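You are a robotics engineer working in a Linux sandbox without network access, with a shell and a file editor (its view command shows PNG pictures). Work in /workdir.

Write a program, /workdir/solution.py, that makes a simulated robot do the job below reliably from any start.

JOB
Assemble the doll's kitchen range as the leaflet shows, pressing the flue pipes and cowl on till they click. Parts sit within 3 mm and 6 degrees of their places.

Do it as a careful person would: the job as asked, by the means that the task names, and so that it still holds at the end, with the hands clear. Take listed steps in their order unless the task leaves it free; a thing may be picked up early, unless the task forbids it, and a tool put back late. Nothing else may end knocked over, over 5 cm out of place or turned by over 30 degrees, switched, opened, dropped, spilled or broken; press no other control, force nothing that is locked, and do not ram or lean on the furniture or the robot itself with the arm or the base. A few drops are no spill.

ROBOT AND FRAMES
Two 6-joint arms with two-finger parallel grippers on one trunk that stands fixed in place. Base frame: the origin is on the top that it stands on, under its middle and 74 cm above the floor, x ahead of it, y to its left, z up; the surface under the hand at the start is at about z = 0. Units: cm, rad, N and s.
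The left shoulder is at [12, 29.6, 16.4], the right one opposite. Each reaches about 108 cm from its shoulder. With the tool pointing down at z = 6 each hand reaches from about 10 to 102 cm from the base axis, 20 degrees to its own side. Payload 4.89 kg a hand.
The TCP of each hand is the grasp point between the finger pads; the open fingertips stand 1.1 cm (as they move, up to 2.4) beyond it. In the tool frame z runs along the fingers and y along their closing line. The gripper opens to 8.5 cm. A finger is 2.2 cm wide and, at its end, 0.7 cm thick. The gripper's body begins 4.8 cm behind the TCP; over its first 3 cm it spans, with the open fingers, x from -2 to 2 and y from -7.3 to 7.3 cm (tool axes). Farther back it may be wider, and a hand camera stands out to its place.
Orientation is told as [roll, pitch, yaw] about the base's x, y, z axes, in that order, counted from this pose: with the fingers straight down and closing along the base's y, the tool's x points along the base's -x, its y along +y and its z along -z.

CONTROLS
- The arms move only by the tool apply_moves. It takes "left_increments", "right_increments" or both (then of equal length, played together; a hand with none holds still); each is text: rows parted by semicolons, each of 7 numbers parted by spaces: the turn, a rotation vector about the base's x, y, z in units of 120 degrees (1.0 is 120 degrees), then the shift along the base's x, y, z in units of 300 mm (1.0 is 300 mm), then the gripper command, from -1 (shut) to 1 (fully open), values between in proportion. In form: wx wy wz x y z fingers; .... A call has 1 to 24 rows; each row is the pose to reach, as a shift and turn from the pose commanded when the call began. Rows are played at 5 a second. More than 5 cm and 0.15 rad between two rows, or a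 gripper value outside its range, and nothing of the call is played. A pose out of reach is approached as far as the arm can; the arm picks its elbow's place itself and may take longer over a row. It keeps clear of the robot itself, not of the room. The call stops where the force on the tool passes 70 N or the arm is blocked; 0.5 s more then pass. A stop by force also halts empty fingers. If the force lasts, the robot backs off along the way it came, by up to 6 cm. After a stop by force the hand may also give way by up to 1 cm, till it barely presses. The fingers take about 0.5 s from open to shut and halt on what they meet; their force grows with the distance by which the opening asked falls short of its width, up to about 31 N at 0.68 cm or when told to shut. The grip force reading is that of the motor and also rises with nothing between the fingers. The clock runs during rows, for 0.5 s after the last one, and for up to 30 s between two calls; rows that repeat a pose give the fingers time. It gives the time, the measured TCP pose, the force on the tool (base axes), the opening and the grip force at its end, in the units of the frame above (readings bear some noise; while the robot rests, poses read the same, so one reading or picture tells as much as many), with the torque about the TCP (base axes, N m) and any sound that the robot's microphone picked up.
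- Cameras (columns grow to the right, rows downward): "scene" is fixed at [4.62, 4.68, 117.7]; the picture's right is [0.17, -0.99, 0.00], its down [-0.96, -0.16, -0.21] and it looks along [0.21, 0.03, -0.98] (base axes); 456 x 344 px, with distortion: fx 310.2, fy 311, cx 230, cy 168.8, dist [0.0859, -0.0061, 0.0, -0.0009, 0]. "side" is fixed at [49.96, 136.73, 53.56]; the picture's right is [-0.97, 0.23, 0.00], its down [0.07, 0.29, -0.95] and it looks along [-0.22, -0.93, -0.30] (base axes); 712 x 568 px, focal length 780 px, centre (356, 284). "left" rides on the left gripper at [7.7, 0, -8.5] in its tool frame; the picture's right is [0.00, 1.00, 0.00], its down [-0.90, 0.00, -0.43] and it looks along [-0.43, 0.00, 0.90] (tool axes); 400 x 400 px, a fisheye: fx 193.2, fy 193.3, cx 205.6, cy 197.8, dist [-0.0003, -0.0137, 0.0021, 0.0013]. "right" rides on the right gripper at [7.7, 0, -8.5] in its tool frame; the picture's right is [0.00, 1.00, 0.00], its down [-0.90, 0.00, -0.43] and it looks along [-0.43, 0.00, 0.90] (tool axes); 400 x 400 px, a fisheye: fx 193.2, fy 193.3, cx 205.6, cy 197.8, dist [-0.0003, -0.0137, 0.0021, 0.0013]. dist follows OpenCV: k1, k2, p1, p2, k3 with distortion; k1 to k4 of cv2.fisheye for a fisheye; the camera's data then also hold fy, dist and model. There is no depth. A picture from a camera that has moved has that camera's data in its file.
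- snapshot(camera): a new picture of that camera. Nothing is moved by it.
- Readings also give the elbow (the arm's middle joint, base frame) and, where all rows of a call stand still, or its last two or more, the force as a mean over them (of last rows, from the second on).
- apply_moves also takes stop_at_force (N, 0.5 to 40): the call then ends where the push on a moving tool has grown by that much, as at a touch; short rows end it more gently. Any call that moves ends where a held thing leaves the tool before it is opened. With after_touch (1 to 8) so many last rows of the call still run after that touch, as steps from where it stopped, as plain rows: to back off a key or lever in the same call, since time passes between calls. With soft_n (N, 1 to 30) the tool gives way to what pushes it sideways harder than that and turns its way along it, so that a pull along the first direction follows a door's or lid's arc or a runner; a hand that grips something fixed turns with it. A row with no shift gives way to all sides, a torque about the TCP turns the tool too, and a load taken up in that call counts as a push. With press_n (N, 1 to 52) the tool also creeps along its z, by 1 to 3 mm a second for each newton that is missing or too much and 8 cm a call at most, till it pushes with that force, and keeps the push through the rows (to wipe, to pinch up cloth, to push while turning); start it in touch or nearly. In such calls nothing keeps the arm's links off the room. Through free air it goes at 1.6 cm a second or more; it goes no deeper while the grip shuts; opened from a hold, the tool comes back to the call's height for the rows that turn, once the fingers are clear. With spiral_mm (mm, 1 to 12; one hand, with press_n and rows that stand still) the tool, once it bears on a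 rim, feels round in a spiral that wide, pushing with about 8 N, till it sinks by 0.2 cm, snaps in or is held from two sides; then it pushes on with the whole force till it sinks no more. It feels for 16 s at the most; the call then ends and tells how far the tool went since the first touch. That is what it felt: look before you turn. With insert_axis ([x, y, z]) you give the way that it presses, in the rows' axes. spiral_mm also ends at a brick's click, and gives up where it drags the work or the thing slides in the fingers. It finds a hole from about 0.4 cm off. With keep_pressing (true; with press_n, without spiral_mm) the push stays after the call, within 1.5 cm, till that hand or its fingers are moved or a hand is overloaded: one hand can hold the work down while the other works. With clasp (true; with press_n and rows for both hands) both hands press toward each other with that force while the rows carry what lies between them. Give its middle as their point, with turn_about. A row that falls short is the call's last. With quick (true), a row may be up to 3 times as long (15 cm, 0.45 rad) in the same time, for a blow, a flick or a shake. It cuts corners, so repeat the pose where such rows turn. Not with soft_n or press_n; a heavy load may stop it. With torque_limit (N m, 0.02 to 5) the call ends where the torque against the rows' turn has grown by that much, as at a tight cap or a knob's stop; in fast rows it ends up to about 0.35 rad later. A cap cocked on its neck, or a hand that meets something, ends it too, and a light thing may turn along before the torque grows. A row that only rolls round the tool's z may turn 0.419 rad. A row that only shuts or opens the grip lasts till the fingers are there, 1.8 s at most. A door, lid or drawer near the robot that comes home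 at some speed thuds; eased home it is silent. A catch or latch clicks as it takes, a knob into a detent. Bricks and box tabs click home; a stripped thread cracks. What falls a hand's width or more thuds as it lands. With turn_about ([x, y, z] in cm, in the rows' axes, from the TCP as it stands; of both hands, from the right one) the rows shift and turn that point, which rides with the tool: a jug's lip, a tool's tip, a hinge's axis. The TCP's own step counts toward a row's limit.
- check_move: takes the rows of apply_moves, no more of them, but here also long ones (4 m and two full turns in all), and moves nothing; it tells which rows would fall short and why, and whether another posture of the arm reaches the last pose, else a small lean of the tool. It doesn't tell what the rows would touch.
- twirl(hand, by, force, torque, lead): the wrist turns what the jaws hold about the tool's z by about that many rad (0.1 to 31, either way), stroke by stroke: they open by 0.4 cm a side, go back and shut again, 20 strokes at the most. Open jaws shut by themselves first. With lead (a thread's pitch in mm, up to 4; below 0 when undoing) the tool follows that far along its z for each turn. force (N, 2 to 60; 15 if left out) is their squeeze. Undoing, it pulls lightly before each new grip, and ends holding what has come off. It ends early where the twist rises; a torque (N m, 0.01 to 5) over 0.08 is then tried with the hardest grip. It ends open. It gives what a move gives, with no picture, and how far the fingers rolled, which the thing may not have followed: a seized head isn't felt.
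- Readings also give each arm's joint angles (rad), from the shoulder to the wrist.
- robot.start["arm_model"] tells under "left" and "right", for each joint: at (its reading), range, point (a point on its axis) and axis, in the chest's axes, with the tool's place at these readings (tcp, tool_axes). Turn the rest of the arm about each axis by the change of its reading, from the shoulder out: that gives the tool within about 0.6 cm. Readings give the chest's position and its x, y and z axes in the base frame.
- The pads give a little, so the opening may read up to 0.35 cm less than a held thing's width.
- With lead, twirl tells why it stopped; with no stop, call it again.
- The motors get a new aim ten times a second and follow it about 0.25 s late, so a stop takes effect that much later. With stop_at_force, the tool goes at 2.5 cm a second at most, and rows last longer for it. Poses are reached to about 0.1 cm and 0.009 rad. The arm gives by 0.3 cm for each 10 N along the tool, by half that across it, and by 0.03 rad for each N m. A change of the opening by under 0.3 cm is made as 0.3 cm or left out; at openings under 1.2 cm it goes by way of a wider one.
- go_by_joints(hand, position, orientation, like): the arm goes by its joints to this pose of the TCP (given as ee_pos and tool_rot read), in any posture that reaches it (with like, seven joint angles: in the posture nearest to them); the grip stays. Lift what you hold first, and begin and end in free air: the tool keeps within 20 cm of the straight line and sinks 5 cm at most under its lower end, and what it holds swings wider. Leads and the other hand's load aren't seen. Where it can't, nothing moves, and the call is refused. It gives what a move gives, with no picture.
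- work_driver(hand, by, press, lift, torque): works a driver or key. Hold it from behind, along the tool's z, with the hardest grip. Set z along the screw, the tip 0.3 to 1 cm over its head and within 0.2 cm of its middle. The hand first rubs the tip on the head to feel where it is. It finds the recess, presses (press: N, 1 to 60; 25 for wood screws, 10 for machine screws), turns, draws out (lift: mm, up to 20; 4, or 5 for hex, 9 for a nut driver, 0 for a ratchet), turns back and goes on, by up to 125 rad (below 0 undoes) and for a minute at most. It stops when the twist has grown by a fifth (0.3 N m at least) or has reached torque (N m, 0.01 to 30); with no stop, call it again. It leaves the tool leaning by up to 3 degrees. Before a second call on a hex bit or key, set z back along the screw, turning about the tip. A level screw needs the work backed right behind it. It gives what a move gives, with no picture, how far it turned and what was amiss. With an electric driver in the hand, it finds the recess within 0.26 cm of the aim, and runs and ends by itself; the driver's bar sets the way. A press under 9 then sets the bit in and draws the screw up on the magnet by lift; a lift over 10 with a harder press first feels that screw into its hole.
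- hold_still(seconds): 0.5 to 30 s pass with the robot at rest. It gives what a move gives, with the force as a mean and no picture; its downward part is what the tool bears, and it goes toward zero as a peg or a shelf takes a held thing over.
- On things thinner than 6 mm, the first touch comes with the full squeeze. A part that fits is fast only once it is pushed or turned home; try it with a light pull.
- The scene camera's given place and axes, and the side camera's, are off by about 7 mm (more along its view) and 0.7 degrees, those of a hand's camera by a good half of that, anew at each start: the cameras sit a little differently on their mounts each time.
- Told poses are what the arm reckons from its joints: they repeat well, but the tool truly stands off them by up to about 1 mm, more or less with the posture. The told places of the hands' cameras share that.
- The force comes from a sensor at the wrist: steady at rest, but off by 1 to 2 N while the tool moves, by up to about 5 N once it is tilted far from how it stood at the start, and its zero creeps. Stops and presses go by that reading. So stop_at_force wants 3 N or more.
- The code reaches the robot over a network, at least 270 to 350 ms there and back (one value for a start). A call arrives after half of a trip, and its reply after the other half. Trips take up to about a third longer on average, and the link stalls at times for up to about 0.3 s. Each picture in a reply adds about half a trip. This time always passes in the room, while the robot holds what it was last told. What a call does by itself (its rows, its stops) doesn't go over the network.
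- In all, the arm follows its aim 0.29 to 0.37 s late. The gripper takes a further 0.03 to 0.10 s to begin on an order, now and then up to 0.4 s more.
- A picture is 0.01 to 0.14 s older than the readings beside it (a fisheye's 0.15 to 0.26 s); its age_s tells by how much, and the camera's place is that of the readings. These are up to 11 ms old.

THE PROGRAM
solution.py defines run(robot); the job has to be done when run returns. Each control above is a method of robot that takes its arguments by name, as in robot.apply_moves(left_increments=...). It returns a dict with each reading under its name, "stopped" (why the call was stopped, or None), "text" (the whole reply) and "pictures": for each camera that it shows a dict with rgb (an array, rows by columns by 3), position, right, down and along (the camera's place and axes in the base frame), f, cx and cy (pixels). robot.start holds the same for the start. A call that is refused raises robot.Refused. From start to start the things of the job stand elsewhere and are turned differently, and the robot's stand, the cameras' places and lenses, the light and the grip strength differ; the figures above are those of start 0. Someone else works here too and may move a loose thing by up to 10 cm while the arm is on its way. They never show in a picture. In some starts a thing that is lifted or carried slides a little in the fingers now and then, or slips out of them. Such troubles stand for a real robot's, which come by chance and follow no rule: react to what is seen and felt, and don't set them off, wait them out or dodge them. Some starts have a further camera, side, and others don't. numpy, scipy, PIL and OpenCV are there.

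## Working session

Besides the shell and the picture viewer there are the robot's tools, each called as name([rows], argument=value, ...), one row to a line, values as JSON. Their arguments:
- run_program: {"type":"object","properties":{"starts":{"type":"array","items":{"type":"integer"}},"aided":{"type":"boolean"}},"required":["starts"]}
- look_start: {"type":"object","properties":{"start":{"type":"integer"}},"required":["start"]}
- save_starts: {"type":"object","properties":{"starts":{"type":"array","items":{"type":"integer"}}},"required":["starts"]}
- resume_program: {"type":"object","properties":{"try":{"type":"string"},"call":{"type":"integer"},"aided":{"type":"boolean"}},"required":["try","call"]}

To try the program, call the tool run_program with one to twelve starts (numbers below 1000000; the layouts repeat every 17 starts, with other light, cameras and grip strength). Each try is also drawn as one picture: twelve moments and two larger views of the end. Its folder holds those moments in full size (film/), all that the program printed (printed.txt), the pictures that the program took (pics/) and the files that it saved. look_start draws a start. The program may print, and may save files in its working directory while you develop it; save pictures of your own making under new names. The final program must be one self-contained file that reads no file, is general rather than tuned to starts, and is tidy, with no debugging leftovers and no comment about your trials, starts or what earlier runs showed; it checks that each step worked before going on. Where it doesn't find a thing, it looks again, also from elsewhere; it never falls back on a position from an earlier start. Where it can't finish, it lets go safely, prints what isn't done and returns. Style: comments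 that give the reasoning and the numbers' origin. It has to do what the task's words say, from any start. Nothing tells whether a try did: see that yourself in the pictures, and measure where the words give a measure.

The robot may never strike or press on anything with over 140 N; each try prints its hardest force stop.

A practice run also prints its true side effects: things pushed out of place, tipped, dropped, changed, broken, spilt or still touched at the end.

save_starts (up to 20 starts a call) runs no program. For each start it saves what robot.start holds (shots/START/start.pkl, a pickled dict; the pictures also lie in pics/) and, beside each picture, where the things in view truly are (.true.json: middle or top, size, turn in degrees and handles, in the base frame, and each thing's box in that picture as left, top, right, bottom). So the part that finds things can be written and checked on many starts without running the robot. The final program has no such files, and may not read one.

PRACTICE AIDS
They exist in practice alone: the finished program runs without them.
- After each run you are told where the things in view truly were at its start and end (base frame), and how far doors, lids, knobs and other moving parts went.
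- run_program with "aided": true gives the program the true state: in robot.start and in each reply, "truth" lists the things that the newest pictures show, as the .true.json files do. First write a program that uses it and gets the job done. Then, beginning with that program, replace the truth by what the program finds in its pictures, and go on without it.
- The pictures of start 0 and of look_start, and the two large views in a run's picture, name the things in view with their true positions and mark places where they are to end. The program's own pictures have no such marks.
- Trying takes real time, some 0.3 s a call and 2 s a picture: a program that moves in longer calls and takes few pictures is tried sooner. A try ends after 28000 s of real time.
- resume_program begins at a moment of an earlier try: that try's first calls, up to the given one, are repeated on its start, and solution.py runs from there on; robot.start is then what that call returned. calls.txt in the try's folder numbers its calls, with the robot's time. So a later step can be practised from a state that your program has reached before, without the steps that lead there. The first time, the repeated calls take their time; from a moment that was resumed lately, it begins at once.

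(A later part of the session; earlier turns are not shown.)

```bash
cd /workdir; cat src/80_job.py; cat dev/log.py dev/off.py
```

```text
# --------------------------------------------------------------------------
# The job.
# --------------------------------------------------------------------------

# Views from 25 cm show about 20 cm of the table clearly; these cover it between the arms' feet and the leaflet.
CELLS = {"left": ((42, 40), (42, 20), (26, 20), (26, 40), (16, 54), (6, 24), (10, 2)),
         "right": ((42, 0), (42, -20), (42, -40), (26, -40), (26, -20), (6, -22), (26, 0))}
# Until they are found, the range, the leaflet and a door in a holder may be anywhere in these.
UNKNOWN = [(Shape([Box((14, 42), (-60, 75), (0, 10), "paper"),
                   Box((0, 20), (-60, 75), (0, 34), "paper", pose([49, 0, 0], about(Y, 36)))], step=20), np.eye(4))]
TALL_HOLDERS = [Shape([Box(*zip(holder.low, holder.high + 4.6 * Z), "cream")], step=1) for holder in HOLDERS]
LIKELY = 0.33  # the merit of a part that is seen from near by; other things stay under it


def difference(part, a, b):
    """Distance and angle between two poses of a part, but for the turns that make no difference to it."""
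    distance = np.linalg.norm(apply(a, part.shape.centre) - apply(b, part.shape.centre))
    if part.order == ROUND:
        return distance, angle(a[:3, 2], b[:3, 2])
    return distance, min(gap(a @ spin, b)[1] for spin in part.turns)


class Job:
    def __init__(self, robot):
        self.world, self.parts = World(), kit()
        self.arms = [Arm(robot, "left"), Arm(robot, "right")]  # the one that is out comes first
        self.arms[0].other, self.arms[1].other = self.arms[::-1]
        self.surveyed = False

    # ---- Getting about

    def obstacles(self):
        if self.world.range is None:
            return self.world.things() + UNKNOWN
        return self.world.things() + [(shape, self.world.range) for shape in TALL_HOLDERS if not self.surveyed]

    def travel(self, arm, target):
        rows = find_way(arm, target, self.obstacles())
        if rows is None:
            raise Trouble(f"no free way was found for the {arm.name} arm")
        arm.play(rows)

    def use(self, arm):
        """One arm works at a time, and the other waits out of its way."""
        if gap(arm.other.aim, arm.other.parked)[0] > 1:
            self.travel(arm.other, arm.other.parked)
        self.arms = [arm, arm.other]

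    def look(self, arms, point, distance, toward=Z):
        """A picture of a point by the first arm that can take one, as a list."""
        for arm in arms:
            for tool in itertools.islice(viewpoints(arm, np.array(point, float), distance, unit(toward), self.obstacles()), 4):
                rows = find_way(arm, tool, self.obstacles())
                if rows:
                    self.use(arm)
                    arm.play(rows)
                    return [Picture(arm)]
        return []

    def widen(self, arm):
        """Open jaws hide the least of a picture."""
        if arm.opening < WIDE and is_clear(self.obstacles(), hand_shape(8.5), arm.aim, 0.5):
            arm.set_jaws(WIDE)

    # ---- Finding things

    def scan(self, arm):
        return [picture for x, y in CELLS[arm.name] for picture in self.look([arm], (x, y, 1), 25)]

    def calibrate(self, arm):
        """The cameras sit up to 1 cm off their told places. Five views of the range show by how much."""
        world = self.world
        pictures = [picture for toward in ((0, 0, 1), (-0.7, 0.2, 1), (0, 0.8, 1), (0.7, -0.2, 1), (0, -0.8, 1))
                    for picture in self.look([arm], apply(world.range, 7 * Z), 16, toward)]
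        world.range, found = fit(RANGE, world.range, leeway((1, 1, 0.05), (0.1, 0.1, 2)), pictures, [],
                                 (12, 10, 8, 6, 5, 4, 3, 2, 2), arm)
        note("calibrated", arm.name, found, len(pictures), world.range[:3, 3])
        if found < 0.45:
            raise Trouble("the range's edges were not made out")

    def get_bearings(self):
        left, right = sorted(self.arms, key=lambda arm: arm.name)
        self.use(left)
        pictures = self.scan(left)
        self.world.range = find_range(pictures, self.world)
        if self.world.range is None:
            raise Trouble("the range was not found")
        self.calibrate(left)
        self.calibrate(right)
        identify(self.parts, pictures + self.scan(right), self.world)
        self.surveyed = True

    def make_out(self, part, pictures):
        """The merit and pose of a part, if it is about where it is thought to be."""
        world, guess = self.world, self.world.loose[part]
        if world.holder_of(part, guess):
            return in_holder(part, guess, pictures, world, -0.2)
        score, at = recognise(part, apply(guess, part.shape.centre), pictures, world)
        if score < LIKELY and not is_clear([(RANGE, world.range)], part.shape, guess, 0.2):
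            at, score = fit(part.plain.shape, guess, leeway(0.15, 3), pictures, world.things(part.shape))
            score -= 0.15  # edges alone agree more easily than edges and paints
        return (score, None) if at is None else (score, spun(part, at, pictures))

    def search(self, part, point):
        """Looks about a point, then over the whole table, for a part that isn't where it was."""
        world = self.world
        world.loose.pop(part, None)
        if point is not None:
            identify([part], self.look(self.arms, point, 24) + self.look(self.arms, point, 24, (0.5, 0.3, 1)), world)
        note("search near", part.name, part in world.loose)
        if part not in world.loose:
            pictures = [picture for arm in list(self.arms) for picture in self.scan(arm)]
            world.loose = {p: at for p, at in world.loose.items() if world.holder_of(p, at)}
            identify([p for p in self.parts if p not in world.fitted and p not in world.loose], pictures, world)
        if part not in world.loose:
            raise Trouble(f"the {part.name} was not found")

    def inspect(self, part):
        """Looks at a part from near by until two results agree. Tells whether it is there."""
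        world, pictures = self.world, []
        for bearing in (20, 140, 260):
            before = world.loose[part]
            pictures += self.look(self.arms, apply(before, part.shape.centre), 17, about(Z, bearing) @ about(Y, 25) @ Z)
            score, at = self.make_out(part, pictures)
            note("inspect", part.name, score, at is not None and difference(part, at, before))
            if score < LIKELY:
                return False
            world.loose[part] = at
            distance, degrees = difference(part, at, before)
            if distance < 0.5 and degrees < 10 and len(pictures) > bool(part.wires):
                break
        return True

    def refit_range(self, pictures, load=()):
        """The board can slide, and the arm's error changes with its posture."""
        world = self.world
        things = [(part.shape, world.range @ at) for part, at in world.fitted.items()] + list(load)
        at, found = fit(RANGE, world.range, leeway((0.12, 0.12, 0.04), (0.1, 0.1, 0.4)), pictures, things)
        if found < 0.55:
            wide = fit(RANGE, world.range, leeway((1, 1, 0.04), (0.1, 0.1, 3)), pictures, things, (14, 10, 8, 6, 4, 3, 2, 2))
            at, found = wide if wide[1] > found + 0.1 else (at, found)
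        note("range", found, twist(world.range, at, RANGE.centre))
        if found > 0.35:
            world.range = at

    def locate(self, host, picture, load):
        """The range's frame as the thing that takes a part gives it: a holder, a fitted part or the
        range itself. Seen in one picture with the held part, the arm's own error drops out."""
        world = self.world
        if host not in HOLDERS:
            self.refit_range([picture], load)
        if host is None:
            return world.range
        if host in HOLDERS:
            shape, guess, seat, known = host, world.range, np.eye(4), leeway((0.2, 0.2, 0.03), (0.1, 0.1, 0.4))
        else:
            shape, guess, seat = host.plain.shape, world.range @ world.fitted[host], pose(host.seat)
            known = leeway((0.07, 0.07, 0.02), (0.1, 0.1, 0.4))
        at, found = fit(shape, guess, known, [picture], world.things(shape, getattr(host, "shape", None)) + load)
        note("host", found, twist(guess, at, shape.centre))
        return (at if found > 0.4 else guess) @ inverse(seat)

    def measure_load(self, move):
        """The pads fix a part across their faces; along them it may have slid or swung. One picture
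        hardly shows a shift along the view, so that is believed only where the part fits much better."""
        arm, pinch = move.arm, move.grasp.pinch
        if arm.width < max(0.12, pinch.width - 0.6):
            raise Trouble("the part has slipped out")
        picture, (part, held) = Picture(arm), arm.load
        shape, guess, axes = part.plain.shape, arm.tool @ held, arm.tool[:3, :3]
        pivot, down = apply(guess, pinch.point), -way_back(arm.tool)
        lever = pivot - apply(guess, shape.centre)
        at, found = fit(shape, guess, leeway((0.04, 0.02, 0.04), (0.3, 1, 0.3), axes, lever), [picture], [], (3, 2, 2))
        falling = leeway((0.06, 0.02, 0.4), (0.3, 6, 0.3), np.column_stack([cross(axes[:, 1], down), axes[:, 1], down]), lever)
        slides = [(0, 0)] + list(itertools.product((0.3, 0.7, 1.1), (-24, -12, 0, 12, 24)) if found < 0.5 else ())
        slid, better = max((fit(shape, shifted(turned(guess, about(axes[:, 1], degrees), pivot), drop * down), falling,
                                [picture], [], (6, 4, 3, 2, 2)) for drop, degrees in slides), key=lambda result: result[1])
        note("load", found, twist(guess, at, shape.centre), better, twist(guess, slid, shape.centre), "SLID" * (better > found + 0.12))
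        arm.load = part, inverse(arm.tool) @ (slid if better > found + 0.12 else at)
        return picture

    # ---- Handling parts

    def take(self, move):
        arm, grasp, world = move.arm, move.grasp, self.world
        part, pinch, start = grasp.part, grasp.pinch, world.range @ move.start
        back = way_back(start @ grasp.tool)
        hover = shifted(start @ grasp.tool, HOVER * back)
        self.use(arm)
        if not is_clear(self.obstacles(), hand_shape(8.5), hover, 1.0):
            arm.set_jaws(pinch.width + pinch.room)
        self.travel(arm, hover)
        picture, shape = Picture(arm), part.plain.shape
        at, found = fit(shape, start, leeway((0.15, 0.15, 0.04), (0.7, 0.7, 3)), [picture], world.things(part.shape))
        score = merit(part, at, found, [picture], world)
        note("hover", found, score, twist(start, at, shape.centre))
        if found < 0.3 or score < 0.2 and found < 0.5:
            raise Trouble(f"the {part.name} is no longer there")
        world.loose[part], tool = at, at @ grasp.tool
        arm.opening = pinch.width + pinch.room
        arm.line(shifted(tool, 3.4 * back))
        arm.home_in(shifted(tool, 2.8 * back), -0.6 * back)
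        touched = arm.feel(-back, 2.8, 5)
        note("down", touched, twist(tool, arm.tool, np.zeros(3)), arm.force)
        if (arm.tool[:3, 3] - tool[:3, 3]) @ back > 0.25:
            raise Trouble(f"the fingers met something on their way to the {part.name}")
        if touched:
            arm.line(shifted(arm.aim, 0.08 * back))
        arm.set_jaws(0)
        note("shut", arm.width, pinch.width, arm.force)
        if not -0.4 < arm.width - pinch.width < 0.35 or arm.width < 0.12:
            raise Trouble(f"the {part.name} was not gripped")
        # Shutting has centred the part and turned its faces to the pads.
        slip = twist(np.eye(4), inverse(arm.tool) @ tool, np.zeros(3)) * (1, 0, 1, 0, 1, 0)
        arm.load = part, twisted(np.eye(4), slip, np.zeros(3)) @ inverse(grasp.tool)
        move.start = inverse(world.range) @ world.loose.pop(part)
        arm.line(shifted(arm.aim, HOVER * Z), 0.8)
        self.measure_load(move)

    def let_go(self, move):
        arm = move.arm
        arm.set_jaws(move.grasp.opening())
        arm.load = None
        arm.line(shifted(arm.aim, 1.5 * way_back(arm.aim)), 0.3)
        arm.line(shifted(arm.aim, (HOVER - 1.5) * way_back(arm.aim)))

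    def ease_in(self, move, place, host, way, travel, plays, is_in):
        """Brings the held part to a pose in the range's frame, along a straight way. Where it meets
        a rim, it is drawn back and tried a little to the side. Tells how far it stays from the pose."""
        arm, part, world = move.arm, move.grasp.part, self.world
        out, level = world.range[:3, :3] @ way, not way[2]
        sideways = world.range[:3, :3] @ np.column_stack([Z if level else X, Y])
        before = (travel + (0.6 if level else 1.5)) * out
        self.travel(arm, shifted(world.range @ place @ inverse(arm.load[1]), before + 0.1 * Z))
        for offset in probes(plays):
            picture = self.measure_load(move)
            frame = self.locate(host, picture, [(part.plain.shape, arm.tool @ arm.load[1])])
            # A part that slides in level is carried in the middle of its headroom.
            goal = shifted(frame @ place @ inverse(arm.load[1]), sideways @ offset + 0.11 * Z * level)
            arm.home_in(shifted(goal, (travel + 0.2) * out), -0.4 * out)
            entry = twist(shifted(goal, (travel + 0.2) * out), arm.tool, np.zeros(3))
            touched = arm.feel(-out, travel + 0.2 + (0 if level else 0.1), 3.5, (0.7, 0.6))
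            left = (arm.tool[:3, 3] - goal[:3, 3]) @ out
            note("probe", offset, touched, left, entry, twist(goal, arm.tool, np.zeros(3)), arm.force, arm.width)
            if is_in(left):
                return left
            arm.line(shifted(arm.aim, before - left * out), 0.6)
        raise Trouble(f"the {part.name} did not go in")

    def set_down(self, move, place):
        arm, part, world = move.arm, move.grasp.part, self.world
        holder = world.holder_of(part, world.range @ place)
        if holder:
            self.ease_in(move, place, holder, Z, SLOT_DEPTH, (0.06, 1), lambda left: left < 0.6)
        else:
            self.travel(arm, shifted(world.range @ place @ inverse(arm.load[1]), HOVER * Z))
            self.measure_load(move)
            arm.line(shifted(world.range @ place @ inverse(arm.load[1]), 1.0 * Z))
            touched = arm.feel(-Z, 1.15, 3, (0, 1))
            note("set down", touched, twist(world.range @ place, arm.tool @ arm.load[1], part.shape.centre))
        world.loose[part] = world.range @ place
        self.let_go(move)
        self.widen(arm)

    def insert(self, move):
        part, pinch = move.grasp.part, move.grasp.pinch
        host, travel = next((p for p in self.parts if p.name == part.host), None), part.travel - pinch.short

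        def is_in(left):
            """A pipe stops at its catch. A door or the pan is guided after 1.2 cm, and can be pushed from there."""
            return left < (0.7 if part.clicks else 0.2) or part.push and travel - left > 1.2

        left = self.ease_in(move, move.end, host, np.array(part.out), travel, (part.play, part.play), is_in)
        clicked = part.clicks and self.press(move.arm)
        self.world.fitted[part] = pose(part.seat)
        self.let_go(move)
        if not clicked if part.clicks else part.push and left + pinch.short > 0.15:
            self.push_home(part)

    def press(self, arm):
        """Pushes down till it clicks; the arm gives 0.3 cm for each 10 N."""
        start, rest = arm.tool, arm.force
        for _ in range(8):
            arm.line(shifted(arm.aim, -0.25 * Z), 0.125)
            note("press", arm.tool[2, 3] - start[2, 3], arm.force - rest, sound(arm), arm.width)
            if "click" in arm.text or arm.force[2] - rest[2] > 33:
                break
        clicked = "click" in arm.text
        arm.line(arm.tool)
        return clicked

    def push_home(self, part):
        """Pushes a part the rest of its way with the shut fingertips."""
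        world = self.world
        out, lead = world.range[:3, :3] @ part.out, part.travel - 0.8 if not part.clicks else 1.0
        tips = np.add(part.seat, part.push) + self.offset(part)
        for arm, roll in itertools.product(self.arms, (0, 180, 90, 270, 45, 135, 225, 315)[:8 if part.out[2] else 2]):
            tool = world.range @ pose(tips + finger_tip(0) * Z, about(Z, roll) @ DOWN)
            start = shifted(tool, lead * out)
            if all(can_stand(arm, end, 0, self.obstacles()) for end in (tool, start)) and is_clear(self.obstacles(), hand_shape(0.0), start, 0.3):
                break
        else:
            raise Trouble(f"the {part.name} can't be reached")
        self.use(arm)
        arm.set_jaws(0)
        world.fitted[part] = shifted(pose(part.seat), (lead - 0.5) * np.array(part.out))
        self.travel(arm, start)
        world.fitted[part] = pose(part.seat)
        touched = arm.feel(-out, lead + 0.3, 4, (0, 1.0))
        note("push", touched, (arm.tool[:3, 3] - tool[:3, 3]) @ out, arm.force)
        if part.clicks:
            self.press(arm)
        arm.line(shifted(arm.aim, 1.0 * out))
        arm.line(shifted(arm.aim, 3 * Z))

    def offset(self, part):
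        """How far a part's host sits from its own seat."""
        host = next((p for p in self.world.fitted if p.name == part.host), None)
        return np.zeros(3) if host is None else apply(self.world.fitted[host], np.subtract(part.seat, host.seat)) - part.seat

    def check(self, part):
        """Where a part sits in the range, by two looks."""
        world, shape = self.world, part.plain.shape
        self.widen(self.arms[0])
        point = apply(world.range, np.add(part.seat, part.shape.centre))
        pictures = [p for toward in ((-0.8, 0.4, 1), (-0.25, -0.4, 1)) for p in self.look(self.arms, point, 15, world.range[:3, :3] @ toward)]
        self.refit_range(pictures)
        seat, things = world.range @ pose(part.seat + self.offset(part)), world.things(part.shape)
        at, found = fit(shape, seat, leeway((0.12, 0.12, 0.03), (0.2, 0.2, 2)), pictures, things)
        free, better = fit(shape, seat, leeway(0.3, 6), pictures, things, (6, 4, 3, 2, 2))
        note("check", part.name, found, twist(seat, at, shape.centre), better, twist(seat, spun(part, free, pictures), shape.centre))
        if found > 0.4:
            world.fitted[part] = inverse(world.range) @ at

    def recover(self, part, move):
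        """Puts a part that is still held back where it was taken, or else clears the hand."""
        arm, world = self.arms[0], self.world
        if arm.load and arm.width > 0.12:
            self.set_down(move, move.start)
            return
        if arm.load:
            world.loose[part] = world.laid(part.shape, np.eye(3), apply(arm.tool @ arm.load[1], part.shape.centre))
        arm.load = None
        arm.set_jaws(min(WIDE, max(1.3, arm.width + GAPE)) if arm.opening == 0 else arm.opening)
        arm.line(shifted(arm.aim, HOVER * way_back(arm.aim)))
        self.widen(arm)

    def fit_part(self, part):
        world, shunned, move = self.world, [], None
        for _ in range(8):
            try:
                if part not in world.loose:
                    self.search(part, None)
                if not self.inspect(part):
                    self.search(part, apply(world.loose[part], part.shape.centre))
                    continue
                move = plan_move(part, world, self.arms, shunned)
                note("move", part.name, move.arm.name, move.final, move.grasp.pinch.point, move.grasp.cost,
                     angle((move.start @ move.grasp.tool)[:3, 2], -Z), angle((move.end @ move.grasp.tool)[:3, 2], -Z))
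                shunned.append(move.grasp)
                self.take(move)
                if move.final:
                    self.insert(move)
                    self.check(part)
                    return True
                self.set_down(move, move.end)
            except Trouble as trouble:
                note("trouble", str(trouble))
                if part in world.fitted:
                    return True
                self.recover(part, move)
        return False


def probes(plays):
    """Offsets to the side, the nearest first, so close that one of them finds an opening with this much play."""
    grid = np.array(list(itertools.product(range(-4, 5), repeat=2))) * plays * 1.3
    return sorted(grid[np.abs(grid).max(axis=1) < 0.42], key=lambda offset: np.hypot(offset[0], 1.1 * offset[1]))[:13]


def run(robot):
    job = Job(robot)
    job.get_bearings()
    for part in job.parts:
        if not job.fit_part(part):
            print(f"The {part.name} is not fitted.")
    job.use(job.arms[1])

# ---- development only
import pickle,time,re,traceback
_S=dict(job=None,shots=[],truth={},t=0)
def _f(v):
    if isinstance(v,(bool,np.bool_,str)) or v is None: return str(v)
    if isinstance(v,np.ndarray) and v.shape==(6,): return '[%.2f %.2f %.2f|%.1f %.1f %.1f]'%(*v[:3],*np.degrees(v[3:]))
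    if isinstance(v,(tuple,list,np.ndarray)): return '('+' '.join(_f(x) for x in v)+')'
    return '%.2f'%v if isinstance(v,(float,np.floating)) else str(v)
def note(*a): print('%4d p%d c%d'%(_S['t'],len(_S['shots'])-1,_S.get('calls',0)),' '.join(_f(v) for v in a),flush=True,file=_L)
_L=open('log.txt','w'); _T=open('trace.txt','w')
def trace(m): print(_S['t'],_f(m),file=_T,flush=True)
def sound(arm): return ';'.join(l for l in arm.text.split('\n') if re.search('sound|click|heard|thud',l))
class _Robot:
    def __init__(s,r): s.r=r; s.start=r.start; s.Refused=r.Refused
    def apply_moves(s,**k):
        r=s.r.apply_moves(**k); _S['t']=r['time']; _S['calls']=_S.get('calls',0)+1
        l=[l for l in r['text'].split('\n') if re.search('sound|click|heard|thud',l)]
        if l: note('SOUND',l)
        if 'out of reach' in r['text']: note('SHORT',[l for l in r['text'].split('\n') if 'out of reach' in l])
        if r['stopped'] and 'force on the tool changed' not in r['stopped']: note('STOP',r['stopped'])
        return r
    def snapshot(s,camera):
        r=s.r.snapshot(camera=camera); _S['last']=r; _S['calls']=_S.get('calls',0)+1
        for t in r.get('truth') or []: _S['truth'][t['name']]=t
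        return r
_P=open('shots.pkl','wb')
_init=Picture.__init__
def _picture(self,arm):
    _init(self,arm); j=_S['job']; w=j.world; d=dict(_S['last']['pictures'][arm.name]); d['png']=cv2.imencode('.png',d.pop('rgb'))[1]
    d.update(tag=traceback.extract_stack()[-2].name+'<'+'<'.join(f.name for f in traceback.extract_stack()[-3:-6:-1]),hand=arm.name,tool=arm.tool,width=arm.width,truth=dict(_S['truth']),mount=arm.mount,range=w.range,
             loose={p.name:a for p,a in w.loose.items()},fitted={p.name:a for p,a in w.fitted.items()},load=arm.load and (arm.load[0].name,arm.load[1]))
    _S['shots'].append(d); pickle.dump(d,_P); _P.flush()
    N={'grate':'fire grate','coal':'glowing coal heap','fire door':'fire door panel','oven door':'oven door panel','hob':'hob plate','cover':'hotplate cover','pot':'stew pot','lid':'stew pot lid','kettle':'tiny kettle','long pipe':'long flue pipe','brass pipe':'brass flue pipe','cowl':'flue cowl'}
    now={t['name']:t for t in _S['last'].get('truth') or []}
    if arm.load and N.get(arm.load[0].name,arm.load[0].name) in now:
        p=arm.load[0]; t=now[N.get(p.name,p.name)]; at=arm.tool@arm.load[1]
        note('   TRUTH held',np.array(t['centre'])-apply(at,p.shape.centre),'tool',(np.array(t['centre'])-apply(at,p.shape.centre))@arm.tool[:3,:3],'tilt',t['tilt'],int(round(angle(at[:3,2],Z))))
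    if 'check' in d['tag'] and w.fitted and 'check' in _S['shots'][-2]['tag']:
        p=list(w.fitted)[-1]; t=now.get(N.get(p.name,p.name))
        if t: note('   TRUTH seat',np.array(t['centre'])-apply(w.range,np.add(p.seat,p.shape.centre)),'yaw',t['yaw'],'tilt',t['tilt'])
Picture.__init__=_picture
_jinit=Job.__init__
def _job(self,robot): _jinit(self,robot); _S['job']=self
Job.__init__=_job
_run=run
def run(robot):
    try: _run(_Robot(robot))
    except Exception: print(traceback.format_exc()[-600:]); note(traceback.format_exc())
    finally: note('end; cpu',time.process_time())
# offline helpers: rebuild Picture objects from saved shots
import pickle,glob,time,sys,os
DEBUG=False
def trace(*a): pass
def note(*a):
    if DEBUG: print(*a)
for f in sorted(glob.glob('/workdir/src/*.py')): exec(compile(open(f).read(),f,'exec'))
from vw import load,sheet
from lay import SH
np.set_printoptions(suppress=True,linewidth=220,precision=3)
RUNS=[d[14:] for d in sorted(glob.glob('/workdir/runs/00[89]_*'))]
NAME={'fire grate':'grate','glowing coal heap':'coal','loaf tin':'loaf tin','ash pan':'ash pan','fire door panel':'fire door','oven door panel':'oven door','hob plate':'hob','hotplate cover':'cover','stew pot':'pot','stew pot lid':'lid','tiny kettle':'kettle','long flue pipe':'long pipe','brass flue pipe':'brass pipe','flue cowl':'cowl'}
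class Fake:
    def __init__(s): s.start=pickle.load(open('/workdir/shots/0/start.pkl','rb'))
    def snapshot(s,camera): return dict(pictures={camera:s.d})
def arms():
    r=Fake(); L,R=Arm(r,'left'),Arm(r,'right'); L.other,R.other=R,L; return dict(left=L,right=R)
def pic(A,d):
    a=A[d['hand']]; a.robot.d=d; a.tool=d['tool']; a.width=d['width']; a.other.tool=a.other.parked; p=Picture(a); p.d=d; return p
def pics(run,A,tags):
    return [pic(A,d) for d in load(run) if d['tag'].split(':')[0] in tags]
def draw(p,shape,at,things=(),size=300,gam=.7,pad=10,box=None):
    P,st,strong=p.outline(shape,at,list(things)); uv=p.pixels(P); al=p.pixels(apply(at,shape.skin))
    lo,hi=(al.min(0)-pad,al.max(0)+pad) if box is None else np.array(box,float); c=(lo+hi)/2; z=size/(hi-lo).max()
    M=np.array([[z,0,size/2-z*c[0]],[0,z,size/2-z*c[1]]])
    im=cv2.warpAffine((255*(p.d['rgb']/255.)**gam).astype(np.uint8),M,(size,size),flags=cv2.INTER_CUBIC)
    for q,s in zip(uv@M[:,:2].T+M[:,2],strong): cv2.circle(im,(int(q[0]*4),int(q[1]*4)),3,(255,0,0) if s else (255,255,0),-1,cv2.LINE_AA,2)
    return im
K=kit(); PARTS={p.name:p for p in K}; TRUE={v:k for k,v in NAME.items()}
def shot(run,i,A=None,cache={}):
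    if run not in cache: cache[run]=load(run)
    d=cache[run][i]; A=A or arms()
    if 'rgb' not in d: d['rgb']=cv2.imdecode(d['png'],1)
    A[d['hand']].mount=d['mount']; p=pic(A,d); W=World(); W.range=d['range']
    W.loose={PARTS[n]:a for n,a in d['loose'].items()}; W.fitted={PARTS[n]:a for n,a in d['fitted'].items()}
    p.W=W; p.load=d['load'] and (PARTS[d['load'][0]],d['tool']@d['load'][1]); return p
```

```bash
cd /workdir; for s in 51 52 54 55 58 59 60 61 62 64 66 67; do echo "== $s"; grep -B3 -E "STOP|slipped" runs/012_start$s/log.txt | grep -E "STOP|slipped| move |shut|load" | cut -c1-150 | head -14; done; cat dev/part.py dev/brief.sh dev/t_rests.py dev/t_plan.py dev/show.py dev/mock.py
```

```text
== 51
1511 p148 c790 STOP stopped in row 3 (right hand): the held thing left the tool; the commanded pose is now the measured one
== 52
 940 p98 c494 shut 0.31 0.30 (2.00 0.00 1.00)
 942 p98 c495 STOP stopped in row 6 (left hand): the held thing left the tool; the commanded pose is now the measured one
1125 p119 c592 STOP stopped in row 3 (left hand): the held thing left the tool; the commanded pose is now the measured one
== 54
1286 p128 c635 STOP stopped in row 3 (right hand): the held thing left the tool; the commanded pose is now the measured one
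== 55
== 58
1681 p208 c664 STOP stopped in row 3 (right hand): the held thing left the tool; the commanded pose is now the measured one
2089 p245 c876 shut 3.08 3.10 (-0.80 -0.20 3.50)
2091 p245 c877 STOP stopped in row 6 (right hand): the held thing left the tool; the commanded pose is now the measured one
== 59
1125 p130 c533 STOP stopped in row 3 (left hand): the held thing left the tool; the commanded pose is now the measured one
== 60
== 61
 673 p68 c307 shut 0.32 0.30 (-2.20 -0.50 0.80)
 675 p68 c308 STOP stopped in row 6 (right hand): the held thing left the tool; the commanded pose is now the measured one
1138 p106 c512 STOP stopped in row 13 (left hand): the held thing left the tool; the commanded pose is now the measured one
== 62
2733 p268 c1403 load 0.10 [-0.00 -0.00 0.00|0.0 0.0 -0.0] 0.50 [0.02 0.01 0.86|23.9 -13.8 -0.3] SLID
2739 p268 c1406 STOP stopped in row 2 (left hand): the force on the tool passed its limit at 83 N (the readings are from after the stop); the commande
== 64
 585 p60 c259 load 0.77 [-0.02 0.03 -0.01|-0.5 -0.3 0.0] 0.58 [0.06 -0.11 0.49|5.2 3.1 -0.0] 
 589 p60 c260 STOP stopped in row 12 (right hand): the held thing left the tool; the commanded pose is now the measured one
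 802 p81 c356 shut 0.92 0.93 (3.20 1.50 0.10)
 804 p82 c358 load 0.83 [0.00 0.00 0.03|0.0 -0.5 0.0] 0.82 [0.01 0.00 0.02|0.0 -0.6 -0.0] 
 806 p82 c359 STOP stopped in row 5 (right hand): the held thing left the tool; the commanded pose is now the measured one
1281 p123 c584 shut 5.81 5.80 (-1.00 0.60 2.10)
1283 p123 c585 STOP stopped in row 6 (left hand): the held thing left the tool; the commanded pose is now the measured one
1315 p126 c601 shut 5.81 5.80 (0.00 0.60 0.40)
1317 p126 c602 STOP stopped in row 6 (left hand): the held thing left the tool; the commanded pose is now the measured one
1455 p138 c677 STOP stopped in row 3 (left hand): the held thing left the tool; the commanded pose is now the measured one
== 66
== 67
1092 p97 c447 STOP stopped in row 3 (right hand): the held thing left the tool; the commanded pose is now the measured one
# part.py run name [starts]: one compact line per move for a part
import sys,glob,re
run,name=int(sys.argv[1]),sys.argv[2]
for f in sorted(glob.glob('/workdir/runs/%03d_start*/log.txt'%run)):
    s=f.split('start')[1].split('/')[0]
    if len(sys.argv)>3 and s not in sys.argv[3:]: continue
    cur=None; out=[]
    for l in open(f):
        m=re.match(r' *(\d+) p(\d+) c(\d+) +(.*)',l)
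        if not m: continue
        t,p,c,r=m.groups()
        k=re.match(r'(inspect|move) ([a-z ]+?) (\d|-|left|right)',r)
        if k: cur=k.group(2)
        if cur!=name: continue
        if r.startswith('move'): out.append('\n  %s p%s c%s '%(t,p,c)+re.sub(r'(\d\.\d)\d',r'\1',r[6+len(name):]))
        elif r.startswith('shut'): out.append('w'+r.split()[1])
        elif r.startswith('probe'): k=re.match(r'probe \((\S+) (\S+)\) (\w+) (\S+)',r); out.append(k.group(4))
        elif r.startswith('trouble'): out.append('!p%s '%p+re.sub(r'stopped in row \d+ \(\w+ hand\): ','',r[8:])[:26])
        elif r.startswith('TRUTH seat'): out.append('SEAT'+r[10:])
        elif r.startswith('check'): out.append('chk'+r[6+len(name):].split('[')[0])
        elif r.startswith('SOUND'): out.append(r[13:-1])
        elif 'SLID' in r: out.append('SLID(p%s)'%p)
        elif r.startswith('inspect') and float(r[9+len(name):].split()[0])<.33: out.append('insp?p'+p)
        elif r.startswith('set down'): out.append('down')
        elif r.startswith('push'): out.append(' '.join(r.split()[:3]))
    txt=' '.join(out).split('\n'); n=int(__import__('os').environ.get('N',5))
    print(s+':'+'\n'.join(txt[:n+1])+(' ...%d more'%(len(txt)-n-1) if len(txt)>n+1 else ''))
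#!/bin/bash
# brief.sh run/start [from] [to] : compact log
f=$(ls runs/$(printf %03d ${1%/*})_start${1#*/}/log.txt)
awk -v a=${2:-0} -v b=${3:-99999} '$1>=a && $1<=b' $f | grep -Ev "${X:-TRUTH held|c[0-9]+ (load|range|host|hover|down|calibrated) }" | sed -E 's/\[[^]]*\]//g' | cut -c1-${W:-110}
# routes from every rest, in free space
exec(open('dev/off.py').read())
for i,p in enumerate(K):
  if sys.argv[1:] and p.name not in sys.argv[1:]: continue
  for rest in rests(p.plain):
    A=arms(); W=World(); W.range=pose([25.2,2,.9]); W.fitted={q:pose(q.seat) for q in K[:i]}
    for a in A.values(): a.aim=a.parked
    W.loose={p:W.laid(p.shape,about(Z,37)@rest,np.array([37.,-9,2]))}; order=list(A.values()); s=''; t=time.process_time()
    for _ in range(5):
        try: m=plan_move(p,W,order)
        except Trouble as e: s+='!!NONE'; break
        g=m.grasp; s+='%s%d/%d/%d c%.1f%s'%(m.arm.name[0].upper(),[x is g.pinch for x in p.pinches].index(True),angle((m.start@g.tool)[:3,2],-Z),angle((m.end@g.tool)[:3,2],-Z),g.cost,'' if m.final else ' >> ')
        W.loose[p]=W.range@m.end
        if m.final: break
    print(p.name,'down',(-rest[2]).round(2),s,'%ds'%(time.process_time()-t),flush=True)
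exec(open('dev/off.py').read())
cal=pickle.load(open('dev/cal.pkl','rb')); K=kit()
only=[a for a in sys.argv[1:] if not a.isdigit()]; nums=[a for a in sys.argv[1:] if a.isdigit()]
for run in [r for r in RUNS if r[9:] in nums or not nums]:
    A=arms(); W=World(); W.range=cal[run,'at']; L=pickle.load(open(f'dev/loose/loose{run[9:]}.pkl','rb')); W.loose={p:L[p.name] for p in K}
    for a in A.values(): a.aim=a.parked
    order=[A['left'],A['right']]; o=[]
    for p in K:
        t=time.process_time(); s=p.name[:6]+':'
        while not only or p.name in only:
            try: m=plan_move(p,W,order)
            except Trouble as e: s+='!!NONE'; break
            order=[m.arm,m.arm.other]; g=m.grasp
            s+='%s%d/%d/%d c%.1f%s'%(m.arm.name[0].upper(),[x is g.pinch for x in p.pinches].index(True),angle((m.start@g.tool)[:3,2],-Z),angle((m.end@g.tool)[:3,2],-Z),g.cost,'' if m.final else ' >> ')
            W.loose[p]=W.range@m.end
            if m.final: break
        dt=time.process_time()-t
        if not only or p.name in only: o.append(s+(' (%ds)'%dt if dt>5 else ''))
        del W.loose[p]; W.fitted[p]=pose(p.seat)
    print('L%d'%(int(run[9:][0:][len('start'):] if run[9:].startswith('start') else run[9:])%17),' | '.join(o),flush=True)
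# show.py run:index[:part] ... -> /tmp/a.png, crops with the believed pose drawn
exec(open('dev/off.py').read())
ims=[]; size=int(os.environ.get('S',300)); cols=int(os.environ.get('C',4))
for a in sys.argv[1:]:
    r,i,*n=a.split(':'); r=[d[14:] for d in glob.glob('/workdir/runs/%03d_start%s'%tuple([int(r.split('/')[0]),r.split('/')[1]]))][0]
    for j in i.split(','):
        p=shot(r,int(j)); W=p.W
        if n and n[0]=='all': ims.append(cv2.resize((255*(p.d['rgb']/255.)**.7).astype(np.uint8),(size,size),interpolation=cv2.INTER_CUBIC)); continue
        part=PARTS[n[0]] if n else p.load[0]
        at=p.load[1] if p.load and p.load[0] is part else W.loose[part] if part in W.loose else W.range@W.fitted.get(part,pose(part.seat))
        im=draw(p,part.shape,at,W.things(part.shape),size=size,pad=int(os.environ.get('P',20))); cv2.putText(im,j,(3,14),0,.5,(0,255,0),1); ims.append(im)
        t=p.d['truth'].get(TRUE[part.name]); print(r,j,p.d['tag'],t and (t['centre'],t['yaw'],t['tilt']))
sheet(ims,cols,'/tmp/a.png')
# kinematic stand-in for the robot: no physics, no pictures
import pickle,numpy as np,sys
from scipy.spatial.transform import Rotation as Ro
from lay import truth
class Mock:
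    class Refused(Exception): pass
    def __init__(s,i):
        s.start=pickle.load(open(f'/workdir/shots/{i}/start.pkl','rb')); s.start['truth']=list(truth(i).values()); s.r={k:v for k,v in s.start.items() if k!='pictures'}; s.t=0; s.calls=0; s.pics=0
    def apply_moves(s,**k):
        s.calls+=1
        for h in('left','right'):
            if h+'_increments' in k:
                rows=np.array([[float(v) for v in r.split()] for r in k[h+'_increments'].split(';')]); assert len(rows)<=24
                P=np.vstack([np.zeros(3),rows[:,3:6]*30]); Rr=Ro.from_rotvec(np.vstack([np.zeros(3),rows[:,:3]*np.radians(120)]))
                assert np.linalg.norm(np.diff(P,axis=0),axis=1).max()<=5,P
                assert (Rr[1:]*Rr[:-1].inv()).magnitude().max()<=.15
                s.r[h+'_ee_pos']=list(np.array(s.r[h+'_ee_pos'])+P[-1]); s.r[h+'_tool_rot']=list((Rr[-1]*Ro.from_euler('xyz',s.r[h+'_tool_rot'])).as_euler('xyz'))
                s.r[h+'_width']=4.26*(rows[-1,6]+1); s.t+=1.1+.2*len(rows)
        return dict(s.r)
    def snapshot(s,camera): s.t+=.5; s.pics+=1; return dict(pictures=s.start['pictures'],text='',stopped=None)
```

```bash
cd /workdir; for a in "51 1480 1530" "52 930 960" "52 1110 1130" "58 2080 2130" "61 668 720" "61 1125 1180" "64 578 640" "64 798 850" "64 1275 1345"; do set -- $a; echo "== $a"; W=130 dev/brief.sh 12/$1 $2 $3; done
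```

```text
== 51 1480 1530
1488 p148 c776 probe (-0.20 0.00) True 0.17   (0.80 0.90 2.30) 1.52
1490 p148 c777 press -0.02 (-0.50 -0.70 3.30)  1.52
1491 p148 c778 press -0.05 (-0.70 -1.00 10.60)  1.52
1493 p148 c779 SOUND (heard: snap)
1493 p148 c779 press -0.21 (-0.60 -1.50 11.60) heard: snap 1.52
1494 p148 c780 press -0.31 (-1.20 -1.80 14.70)  1.52
1496 p148 c781 press -0.54 (-0.90 -0.60 14.30)  1.52
1498 p148 c782 press -0.87 (0.20 0.70 12.70)  1.52
1499 p148 c783 press -1.13 (0.30 0.80 12.20)  1.52
1501 p148 c784 press -1.38 (-1.00 -1.60 12.60)  1.52
1511 p148 c790 STOP stopped in row 3 (right hand): the held thing left the tool; the commanded pose is now the measured one
1511 p148 c790 trouble stopped in row 3 (right hand): the held thing left the tool; the commanded pose is now the measured one
1515 p149 c792 inspect brass pipe 0.63 (0.06 0.98)
1515 p149 c792 move brass pipe right True (0 0 1.86) 1.37 45.03 45.00
1519 p150 c794 trouble the brass pipe is no longer there
1528 p151 c799 inspect brass pipe 0.68 (0.01 0.05)
1528 p151 c799 move brass pipe right True (0 0 1.86) 1.37 44.98 45.00
== 52 930 960
 940 p98 c494 shut 0.31 0.30 (2.00 0.00 1.00)
 942 p98 c495 STOP stopped in row 6 (left hand): the held thing left the tool; the commanded pose is now the measured one
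 942 p98 c495 trouble stopped in row 6 (left hand): the held thing left the tool; the commanded pose is now the measured one
 951 p99 c500 inspect fire door 0.00 False
 957 p101 c504 search near fire door True
== 52 1110 1130
1110 p119 c583 press -0.57 (-0.10 -0.10 16.40)  1.52
1112 p119 c584 press -0.81 (-0.90 -2.70 16.80)  1.52
1114 p119 c585 press -0.91 (-1.30 0.70 20.20)  1.52
1115 p119 c586 press -1.14 (-0.70 1.00 20.90)  1.52
1125 p119 c592 STOP stopped in row 3 (left hand): the held thing left the tool; the commanded pose is now the measured one
1125 p119 c592 trouble stopped in row 3 (left hand): the held thing left the tool; the commanded pose is now the measured one
1129 p120 c594 inspect brass pipe 0.72 (0.09 0.95)
1129 p120 c594 move brass pipe left False (0 0 1.86) 0.37 0.32 0.26
== 58 2080 2130
2089 p245 c876 shut 3.08 3.10 (-0.80 -0.20 3.50)
2091 p245 c877 STOP stopped in row 6 (right hand): the held thing left the tool; the commanded pose is now the measured one
2091 p245 c877 trouble stopped in row 6 (right hand): the held thing left the tool; the commanded pose is now the measured one
2099 p246 c882 inspect pot 0.53 (0.70 58.61)
2103 p247 c884 inspect pot 0.55 (0.21 15.19)
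2108 p248 c886 inspect pot 0.54 (0.25 15.94)
2108 p248 c886 move pot right True (0 0 1.90) 0.60 14.31 15.00
2128 p249 c895 shut 3.08 3.10 (-0.90 -0.60 0.60)
2130 p250 c897 trouble no free way was found for the right arm
== 61 668 720
 673 p68 c307 shut 0.32 0.30 (-2.20 -0.50 0.80)
 675 p68 c308 STOP stopped in row 6 (right hand): the held thing left the tool; the commanded pose is now the measured one
 675 p68 c308 trouble stopped in row 6 (right hand): the held thing left the tool; the commanded pose is now the measured one
 682 p69 c313 inspect oven door 0.26 (0.07 3.59)
 687 p71 c317 search near oven door True
 695 p72 c319 inspect oven door 0.20 (0.07 1.14)
 700 p74 c323 search near oven door True
 705 p75 c325 inspect oven door 0.52 (0.06 0.96)
 705 p75 c325 trouble no grasp was found for the oven door
== 61 1125 1180
1133 p106 c510 probe (0.31 0.00) True 1.15   (0.60 1.30 0.60) 3.76
1134 p106 c511 trouble the fire door did not go in
1138 p106 c512 STOP stopped in row 13 (left hand): the held thing left the tool; the commanded pose is now the measured one
1138 p106 c512 Traceback (most recent call last):
1138 p106 c512 end; cpu 307.04
== 64 578 640
 583 p59 c257 shut 3.14 3.20 (2.00 0.10 -0.20)
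 589 p60 c260 SOUND (heard: thud)
 589 p60 c260 STOP stopped in row 12 (right hand): the held thing left the tool; the commanded pose is now the measured one
 589 p60 c260 trouble stopped in row 12 (right hand): the held thing left the tool; the commanded pose is now the measured one
 598 p61 c265 inspect coal 0.04 (0.07 0.31)
 604 p63 c269 search near coal True
 609 p64 c271 inspect coal 0.69 (0.41 14.81)
 614 p65 c273 inspect coal 0.59 (0.60 164.88)
 619 p66 c275 inspect coal 0.64 (0.05 0.34)
 619 p66 c275 move coal right False (0 0 0.80) 1.30 60.25 30.13
== 64 798 850
 802 p81 c356 shut 0.92 0.93 (3.20 1.50 0.10)
 806 p82 c359 STOP stopped in row 5 (right hand): the held thing left the tool; the commanded pose is now the measured one
 806 p82 c359 trouble stopped in row 5 (right hand): the held thing left the tool; the commanded pose is now the measured one
 815 p83 c364 inspect ash pan 0.32 (3.33 34.60)
 821 p85 c368 search near ash pan True
 828 p86 c370 inspect ash pan 0.72 (0.12 1.20)
 828 p86 c370 move ash pan right True (-0.12 0 1.20) 0.00 14.93 15.00
 848 p87 c379 shut 3.46 3.44 (3.20 1.60 0.40)
== 64 1275 1345
1281 p123 c584 shut 5.81 5.80 (-1.00 0.60 2.10)
1283 p123 c585 STOP stopped in row 6 (left hand): the held thing left the tool; the commanded pose is now the measured one
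1283 p123 c585 trouble stopped in row 6 (left hand): the held thing left the tool; the commanded pose is now the measured one
1290 p124 c590 inspect hob 0.71 (0.03 63.57)
1295 p125 c592 inspect hob 0.74 (0.05 0.79)
1295 p125 c592 move hob left True (0 0 0.85) 0.30 0.77 0.00
1315 p126 c601 shut 5.81 5.80 (0.00 0.60 0.40)
1317 p126 c602 STOP stopped in row 6 (left hand): the held thing left the tool; the commanded pose is now the measured one
1317 p126 c602 trouble stopped in row 6 (left hand): the held thing left the tool; the commanded pose is now the measured one
1325 p127 c607 inspect hob 0.63 (0.04 63.63)
1330 p128 c609 inspect hob 0.73 (0.01 0.32)
1330 p128 c609 move hob left True (0 0 0.85) 0.60 0.51 0.00
```

```bash
cd /workdir; for p in "long pipe" "brass pipe" cowl; do echo "#### $p"; N=3 ./py dev/part.py 12 "$p" | cut -c1-230; done
```

```text
#### long pipe
51:
  1240 p125 c631 right True (0 0 3.4) 1.3 44.9 45.0 w1.52 0.95 0.82 0.97 0.95 0.94 0.95 0.94 0.94 0.94 0.95 0.91 0.94 0.89 !p140 the long pipe did not go i down 
  1433 p144 c750 right True (0 0 3.4) 1.3 44.1 45.0 w1.52 0.94 0.17  snap !p148 the held thing left the to
52:
  1056 p115 c553 left True (0 0 3.4) 1.3 44.9 45.0 w1.52 0.94 0.15  snap !p119 the held thing left the to
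54:
  1213 p124 c596 right True (0 0 3.4) 1.3 44.6 45.0 w1.51 0.92 0.14  snap !p128 the held thing left the to
55:
58:
  1608 p204 c625 right True (0 0 3.4) 1.3 45.1 45.0 w1.48 0.96 0.18  thud !p208 the held thing left the to
59:
  1057 p126 c493 left True (0 0 3.4) 1.3 29.8 60.0 w1.48 0.94 0.23  snap !p130 the held thing left the to
60:
  1565 p202 c684 right True (0 0 3.4) 1.3 43.0 45.0 w1.52 0.92 0.17  snap push True -0.10 SEAT (-0.19 -0.02 0.00) yaw -103.00 tilt 0 chk 0.73 
61:
62:
  1085 p116 c549 right True (0 0 3.4) 1.3 60.3 30.0 w1.53 0.94 0.17  snap push False -0.13 SEAT (-0.27 0.15 0.03) yaw 53.00 tilt 0 chk 0.82 
64:
  1386 p134 c638 left True (0 0 3.4) 1.3 45.1 45.0 w1.49 0.93 0.16  snap !p138 the held thing left the to
66:
  1479 p184 c696 right True (0 0 1.6) 0.5 56.8 45.0 w1.52 0.04  thud push False -0.32 SEAT (4.49 0.90 -10.69) yaw 51.00 tilt 105 chk 0.17 
67:
  977 p89 c385 right False (0 0 3.4) 0.3 0.4 0.1 w1.51 down 
  1024 p93 c407 right True (0 0 2.5) 1.5 44.7 45.0 w1.51 0.82 0.09  snap !p97 the held thing left the to
#### brass pipe
51:
  1515 p149 c792 right True (0 0 1.8) 1.3 45.0 45.0 !p150 the brass pipe is no longe 
  1528 p151 c799 right True (0 0 1.8) 1.3 44.9 45.0 w1.60 0.93 0.81 1.02 1.09 1.11 1.12 0.46  snap push True -0.00 SEAT (-0.28 -0.05 0.11) yaw 65.00 tilt 0 chk 0.81 
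52:
  1129 p120 c594 left False (0 0 1.8) 0.3 0.3 0.2 w1.64 down 
  1179 p124 c616 left True (0 0 1.8) 1.3 45.1 45.0 w1.60 0.92 0.75 1.00 1.05 1.09 1.11 1.17 1.17 1.21 1.24 1.28 1.24 1.24 !p139 the brass pipe did not go  down 
  1353 p141 c729 left True (0 0 1.8) 1.3 45.3 45.0 w1.64 0.98 0.15  snap push True -0.05 SEAT (-0.23 -0.10 0.03) yaw 153.00 tilt 0 chk 0.84 
54:
  1298 p131 c641 right True (0 0 1.8) 1.3 44.7 45.0 w1.57 1.01 0.26  snap push True -0.03 SEAT (-0.33 -0.08 0.05) yaw 22.00 tilt 0 chk 0.78 
55:
58:
  1685 p209 c666 right True (0 0 1.8) 1.3 45.1 45.0 w1.56 SLID(p212) -0.05  thud push False -0.29 SEAT (6.95 -1.82 -15.21) yaw -62.00 tilt 88 chk 0.12 
59:
  1131 p131 c535 right False (0 0 1.8) 0.3 0.0 0.3 !p131 no free way was found for 
60:
  1689 p209 c745 right True (0 0 1.8) 1.3 44.7 45.0 w1.63 1.01 0.94 1.01 0.99 0.96 0.96 0.99 1.00 1.01 0.82 1.01 0.95 1.02 !p224 the brass pipe did not go  down 
  1869 p226 c859 right True (0 0 1.8) 1.3 60.0 30.0 w1.60 0.84 0.88 0.97 0.98 0.98 1.00 1.03 0.97 0.99 0.24  snap push True 0.02 SEAT (-0.40 -0.01 0.08) yaw -146.00 tilt 0 chk 0.77 
61:
62:
  1197 p123 c608 right False (0 0 1.8) 0.3 0.1 0.2 w1.63 down 
  1246 p127 c630 right True (0 0 1.8) 1.3 45.1 45.0 w1.56 1.03 1.07 1.08 1.09 1.09 1.04 1.09 1.09 1.06 1.10 1.09 1.05 1.07 !p142 the brass pipe did not go  down 
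  1421 p144 c743 right True (0 0 1.8) 1.3 44.5 45.0 w1.63 1.00 0.99 0.99 0.98 0.97 0.94 0.97 0.96 0.94 0.70  snap push False -0.09 SEAT (-0.31 0.03 0.02) yaw -107.00 tilt 0 chk 0.85 
64:
  1458 p139 c679 left True (0 0 1.8) 1.3 45.2 45.0 !p140 the brass pipe is no longe 
  1481 p143 c690 left True (0 0 1.8) 1.3 44.9 45.0 w1.55 1.09 0.36  snap push True -0.01 SEAT (-0.27 -0.03 0.07) yaw -68.00 tilt 0 chk 0.85 
66:
  1575 p190 c746 right True (0 0 1.8) 1.3 45.1 45.0 w1.56 -0.07  thud push False -0.30 SEAT (8.40 6.58 -15.29) yaw -48.00 tilt 88 chk 0.14 
67:
  1100 p99 c451 left True (0 0 1.8) 1.3 44.3 45.0 w1.56 0.73 SLID(p103) 1.00 1.18 SLID(p105) 1.15 SLID(p106) 0.16 push False -0.28 SEAT (-2.29 3.92 -7.61) yaw -54.00 tilt 180 chk 0.24 
#### cowl
51:
  1687 p163 c892 right True (0 0 1.2) 0.0 0.6 0.0 w2.25 0.96 0.73 0.98 0.99 0.99 0.99 0.98 1.01 0.98 0.86 1.03 1.01 1.00 !p178 the cowl did not go in down 
  1862 p180 c1005 right True (0 0 1.2) 0.0 0.5 0.0 w2.25 0.95 0.80 1.00 0.99 1.00 0.23  snap push True 0.05 SEAT (-0.27 0.03 0.11) yaw 32.00 tilt 0 chk 0.91 
52:
  1463 p148 c787 left True (0 0 1.2) 0.0 0.3 0.0 w2.26 1.02 1.00 0.97 1.02 0.99 1.02 0.99 1.01 1.02 0.32  snap push True 0.04 SEAT (-0.29 0.03 0.13) yaw 57.00 tilt 0 chk 0.91 
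54:
  1408 p138 c699 right True (0 0 1.2) 0.0 0.1 0.0 w2.24 0.98 0.25  snap push True 0.07 SEAT (-0.33 0.03 0.13) yaw 126.00 tilt 0 chk 0.87 
55:
58:
  1797 p217 c722 right True (0 0 1.2) 0.0 0.5 0.0 w2.28 -0.07  thud push False -0.31 SEAT (17.91 -1.78 -17.07) yaw 177.00 tilt 144 chk 0.14 
59:
60:
  2050 p241 c971 right True (0 0 1.2) 0.0 0.9 0.0 w2.24 0.96 0.24  snap push True 0.14 SEAT (-0.44 0.04 0.19) yaw 8.00 tilt 0 chk 0.76 
61:
62:
  1604 p159 c856 right True (0 0 1.2) 0.0 0.7 0.0 w2.24 0.98 0.23  snap push True -0.00 SEAT (-0.41 0.09 0.10) yaw 4.00 tilt 0 chk 0.94 
64:
  1589 p150 c748 left True (0 0 1.2) 0.0 0.1 0.0 w2.28 1.00 0.87 1.01 1.01 1.01 1.00 1.02 1.00 1.01 0.25  snap push True 0.07 SEAT (-0.34 -0.09 0.13) yaw 60.00 tilt 0 chk 0.88 
66:
  1676 p196 c798 right True (0 0 1.2) 0.0 0.4 0.0 w2.26 -0.07  thud push False -0.32 SEAT (20.70 -7.07 -16.88) yaw -157.00 tilt 74 chk 0.18 
67:
  1250 p109 c533 left True (0 0 1.2) 0.0 0.2 0.0 w2.28 -0.09  thud push False -0.35 SEAT (7.35 3.42 -16.88) yaw 0.00 tilt 75 chk 0.21 
```

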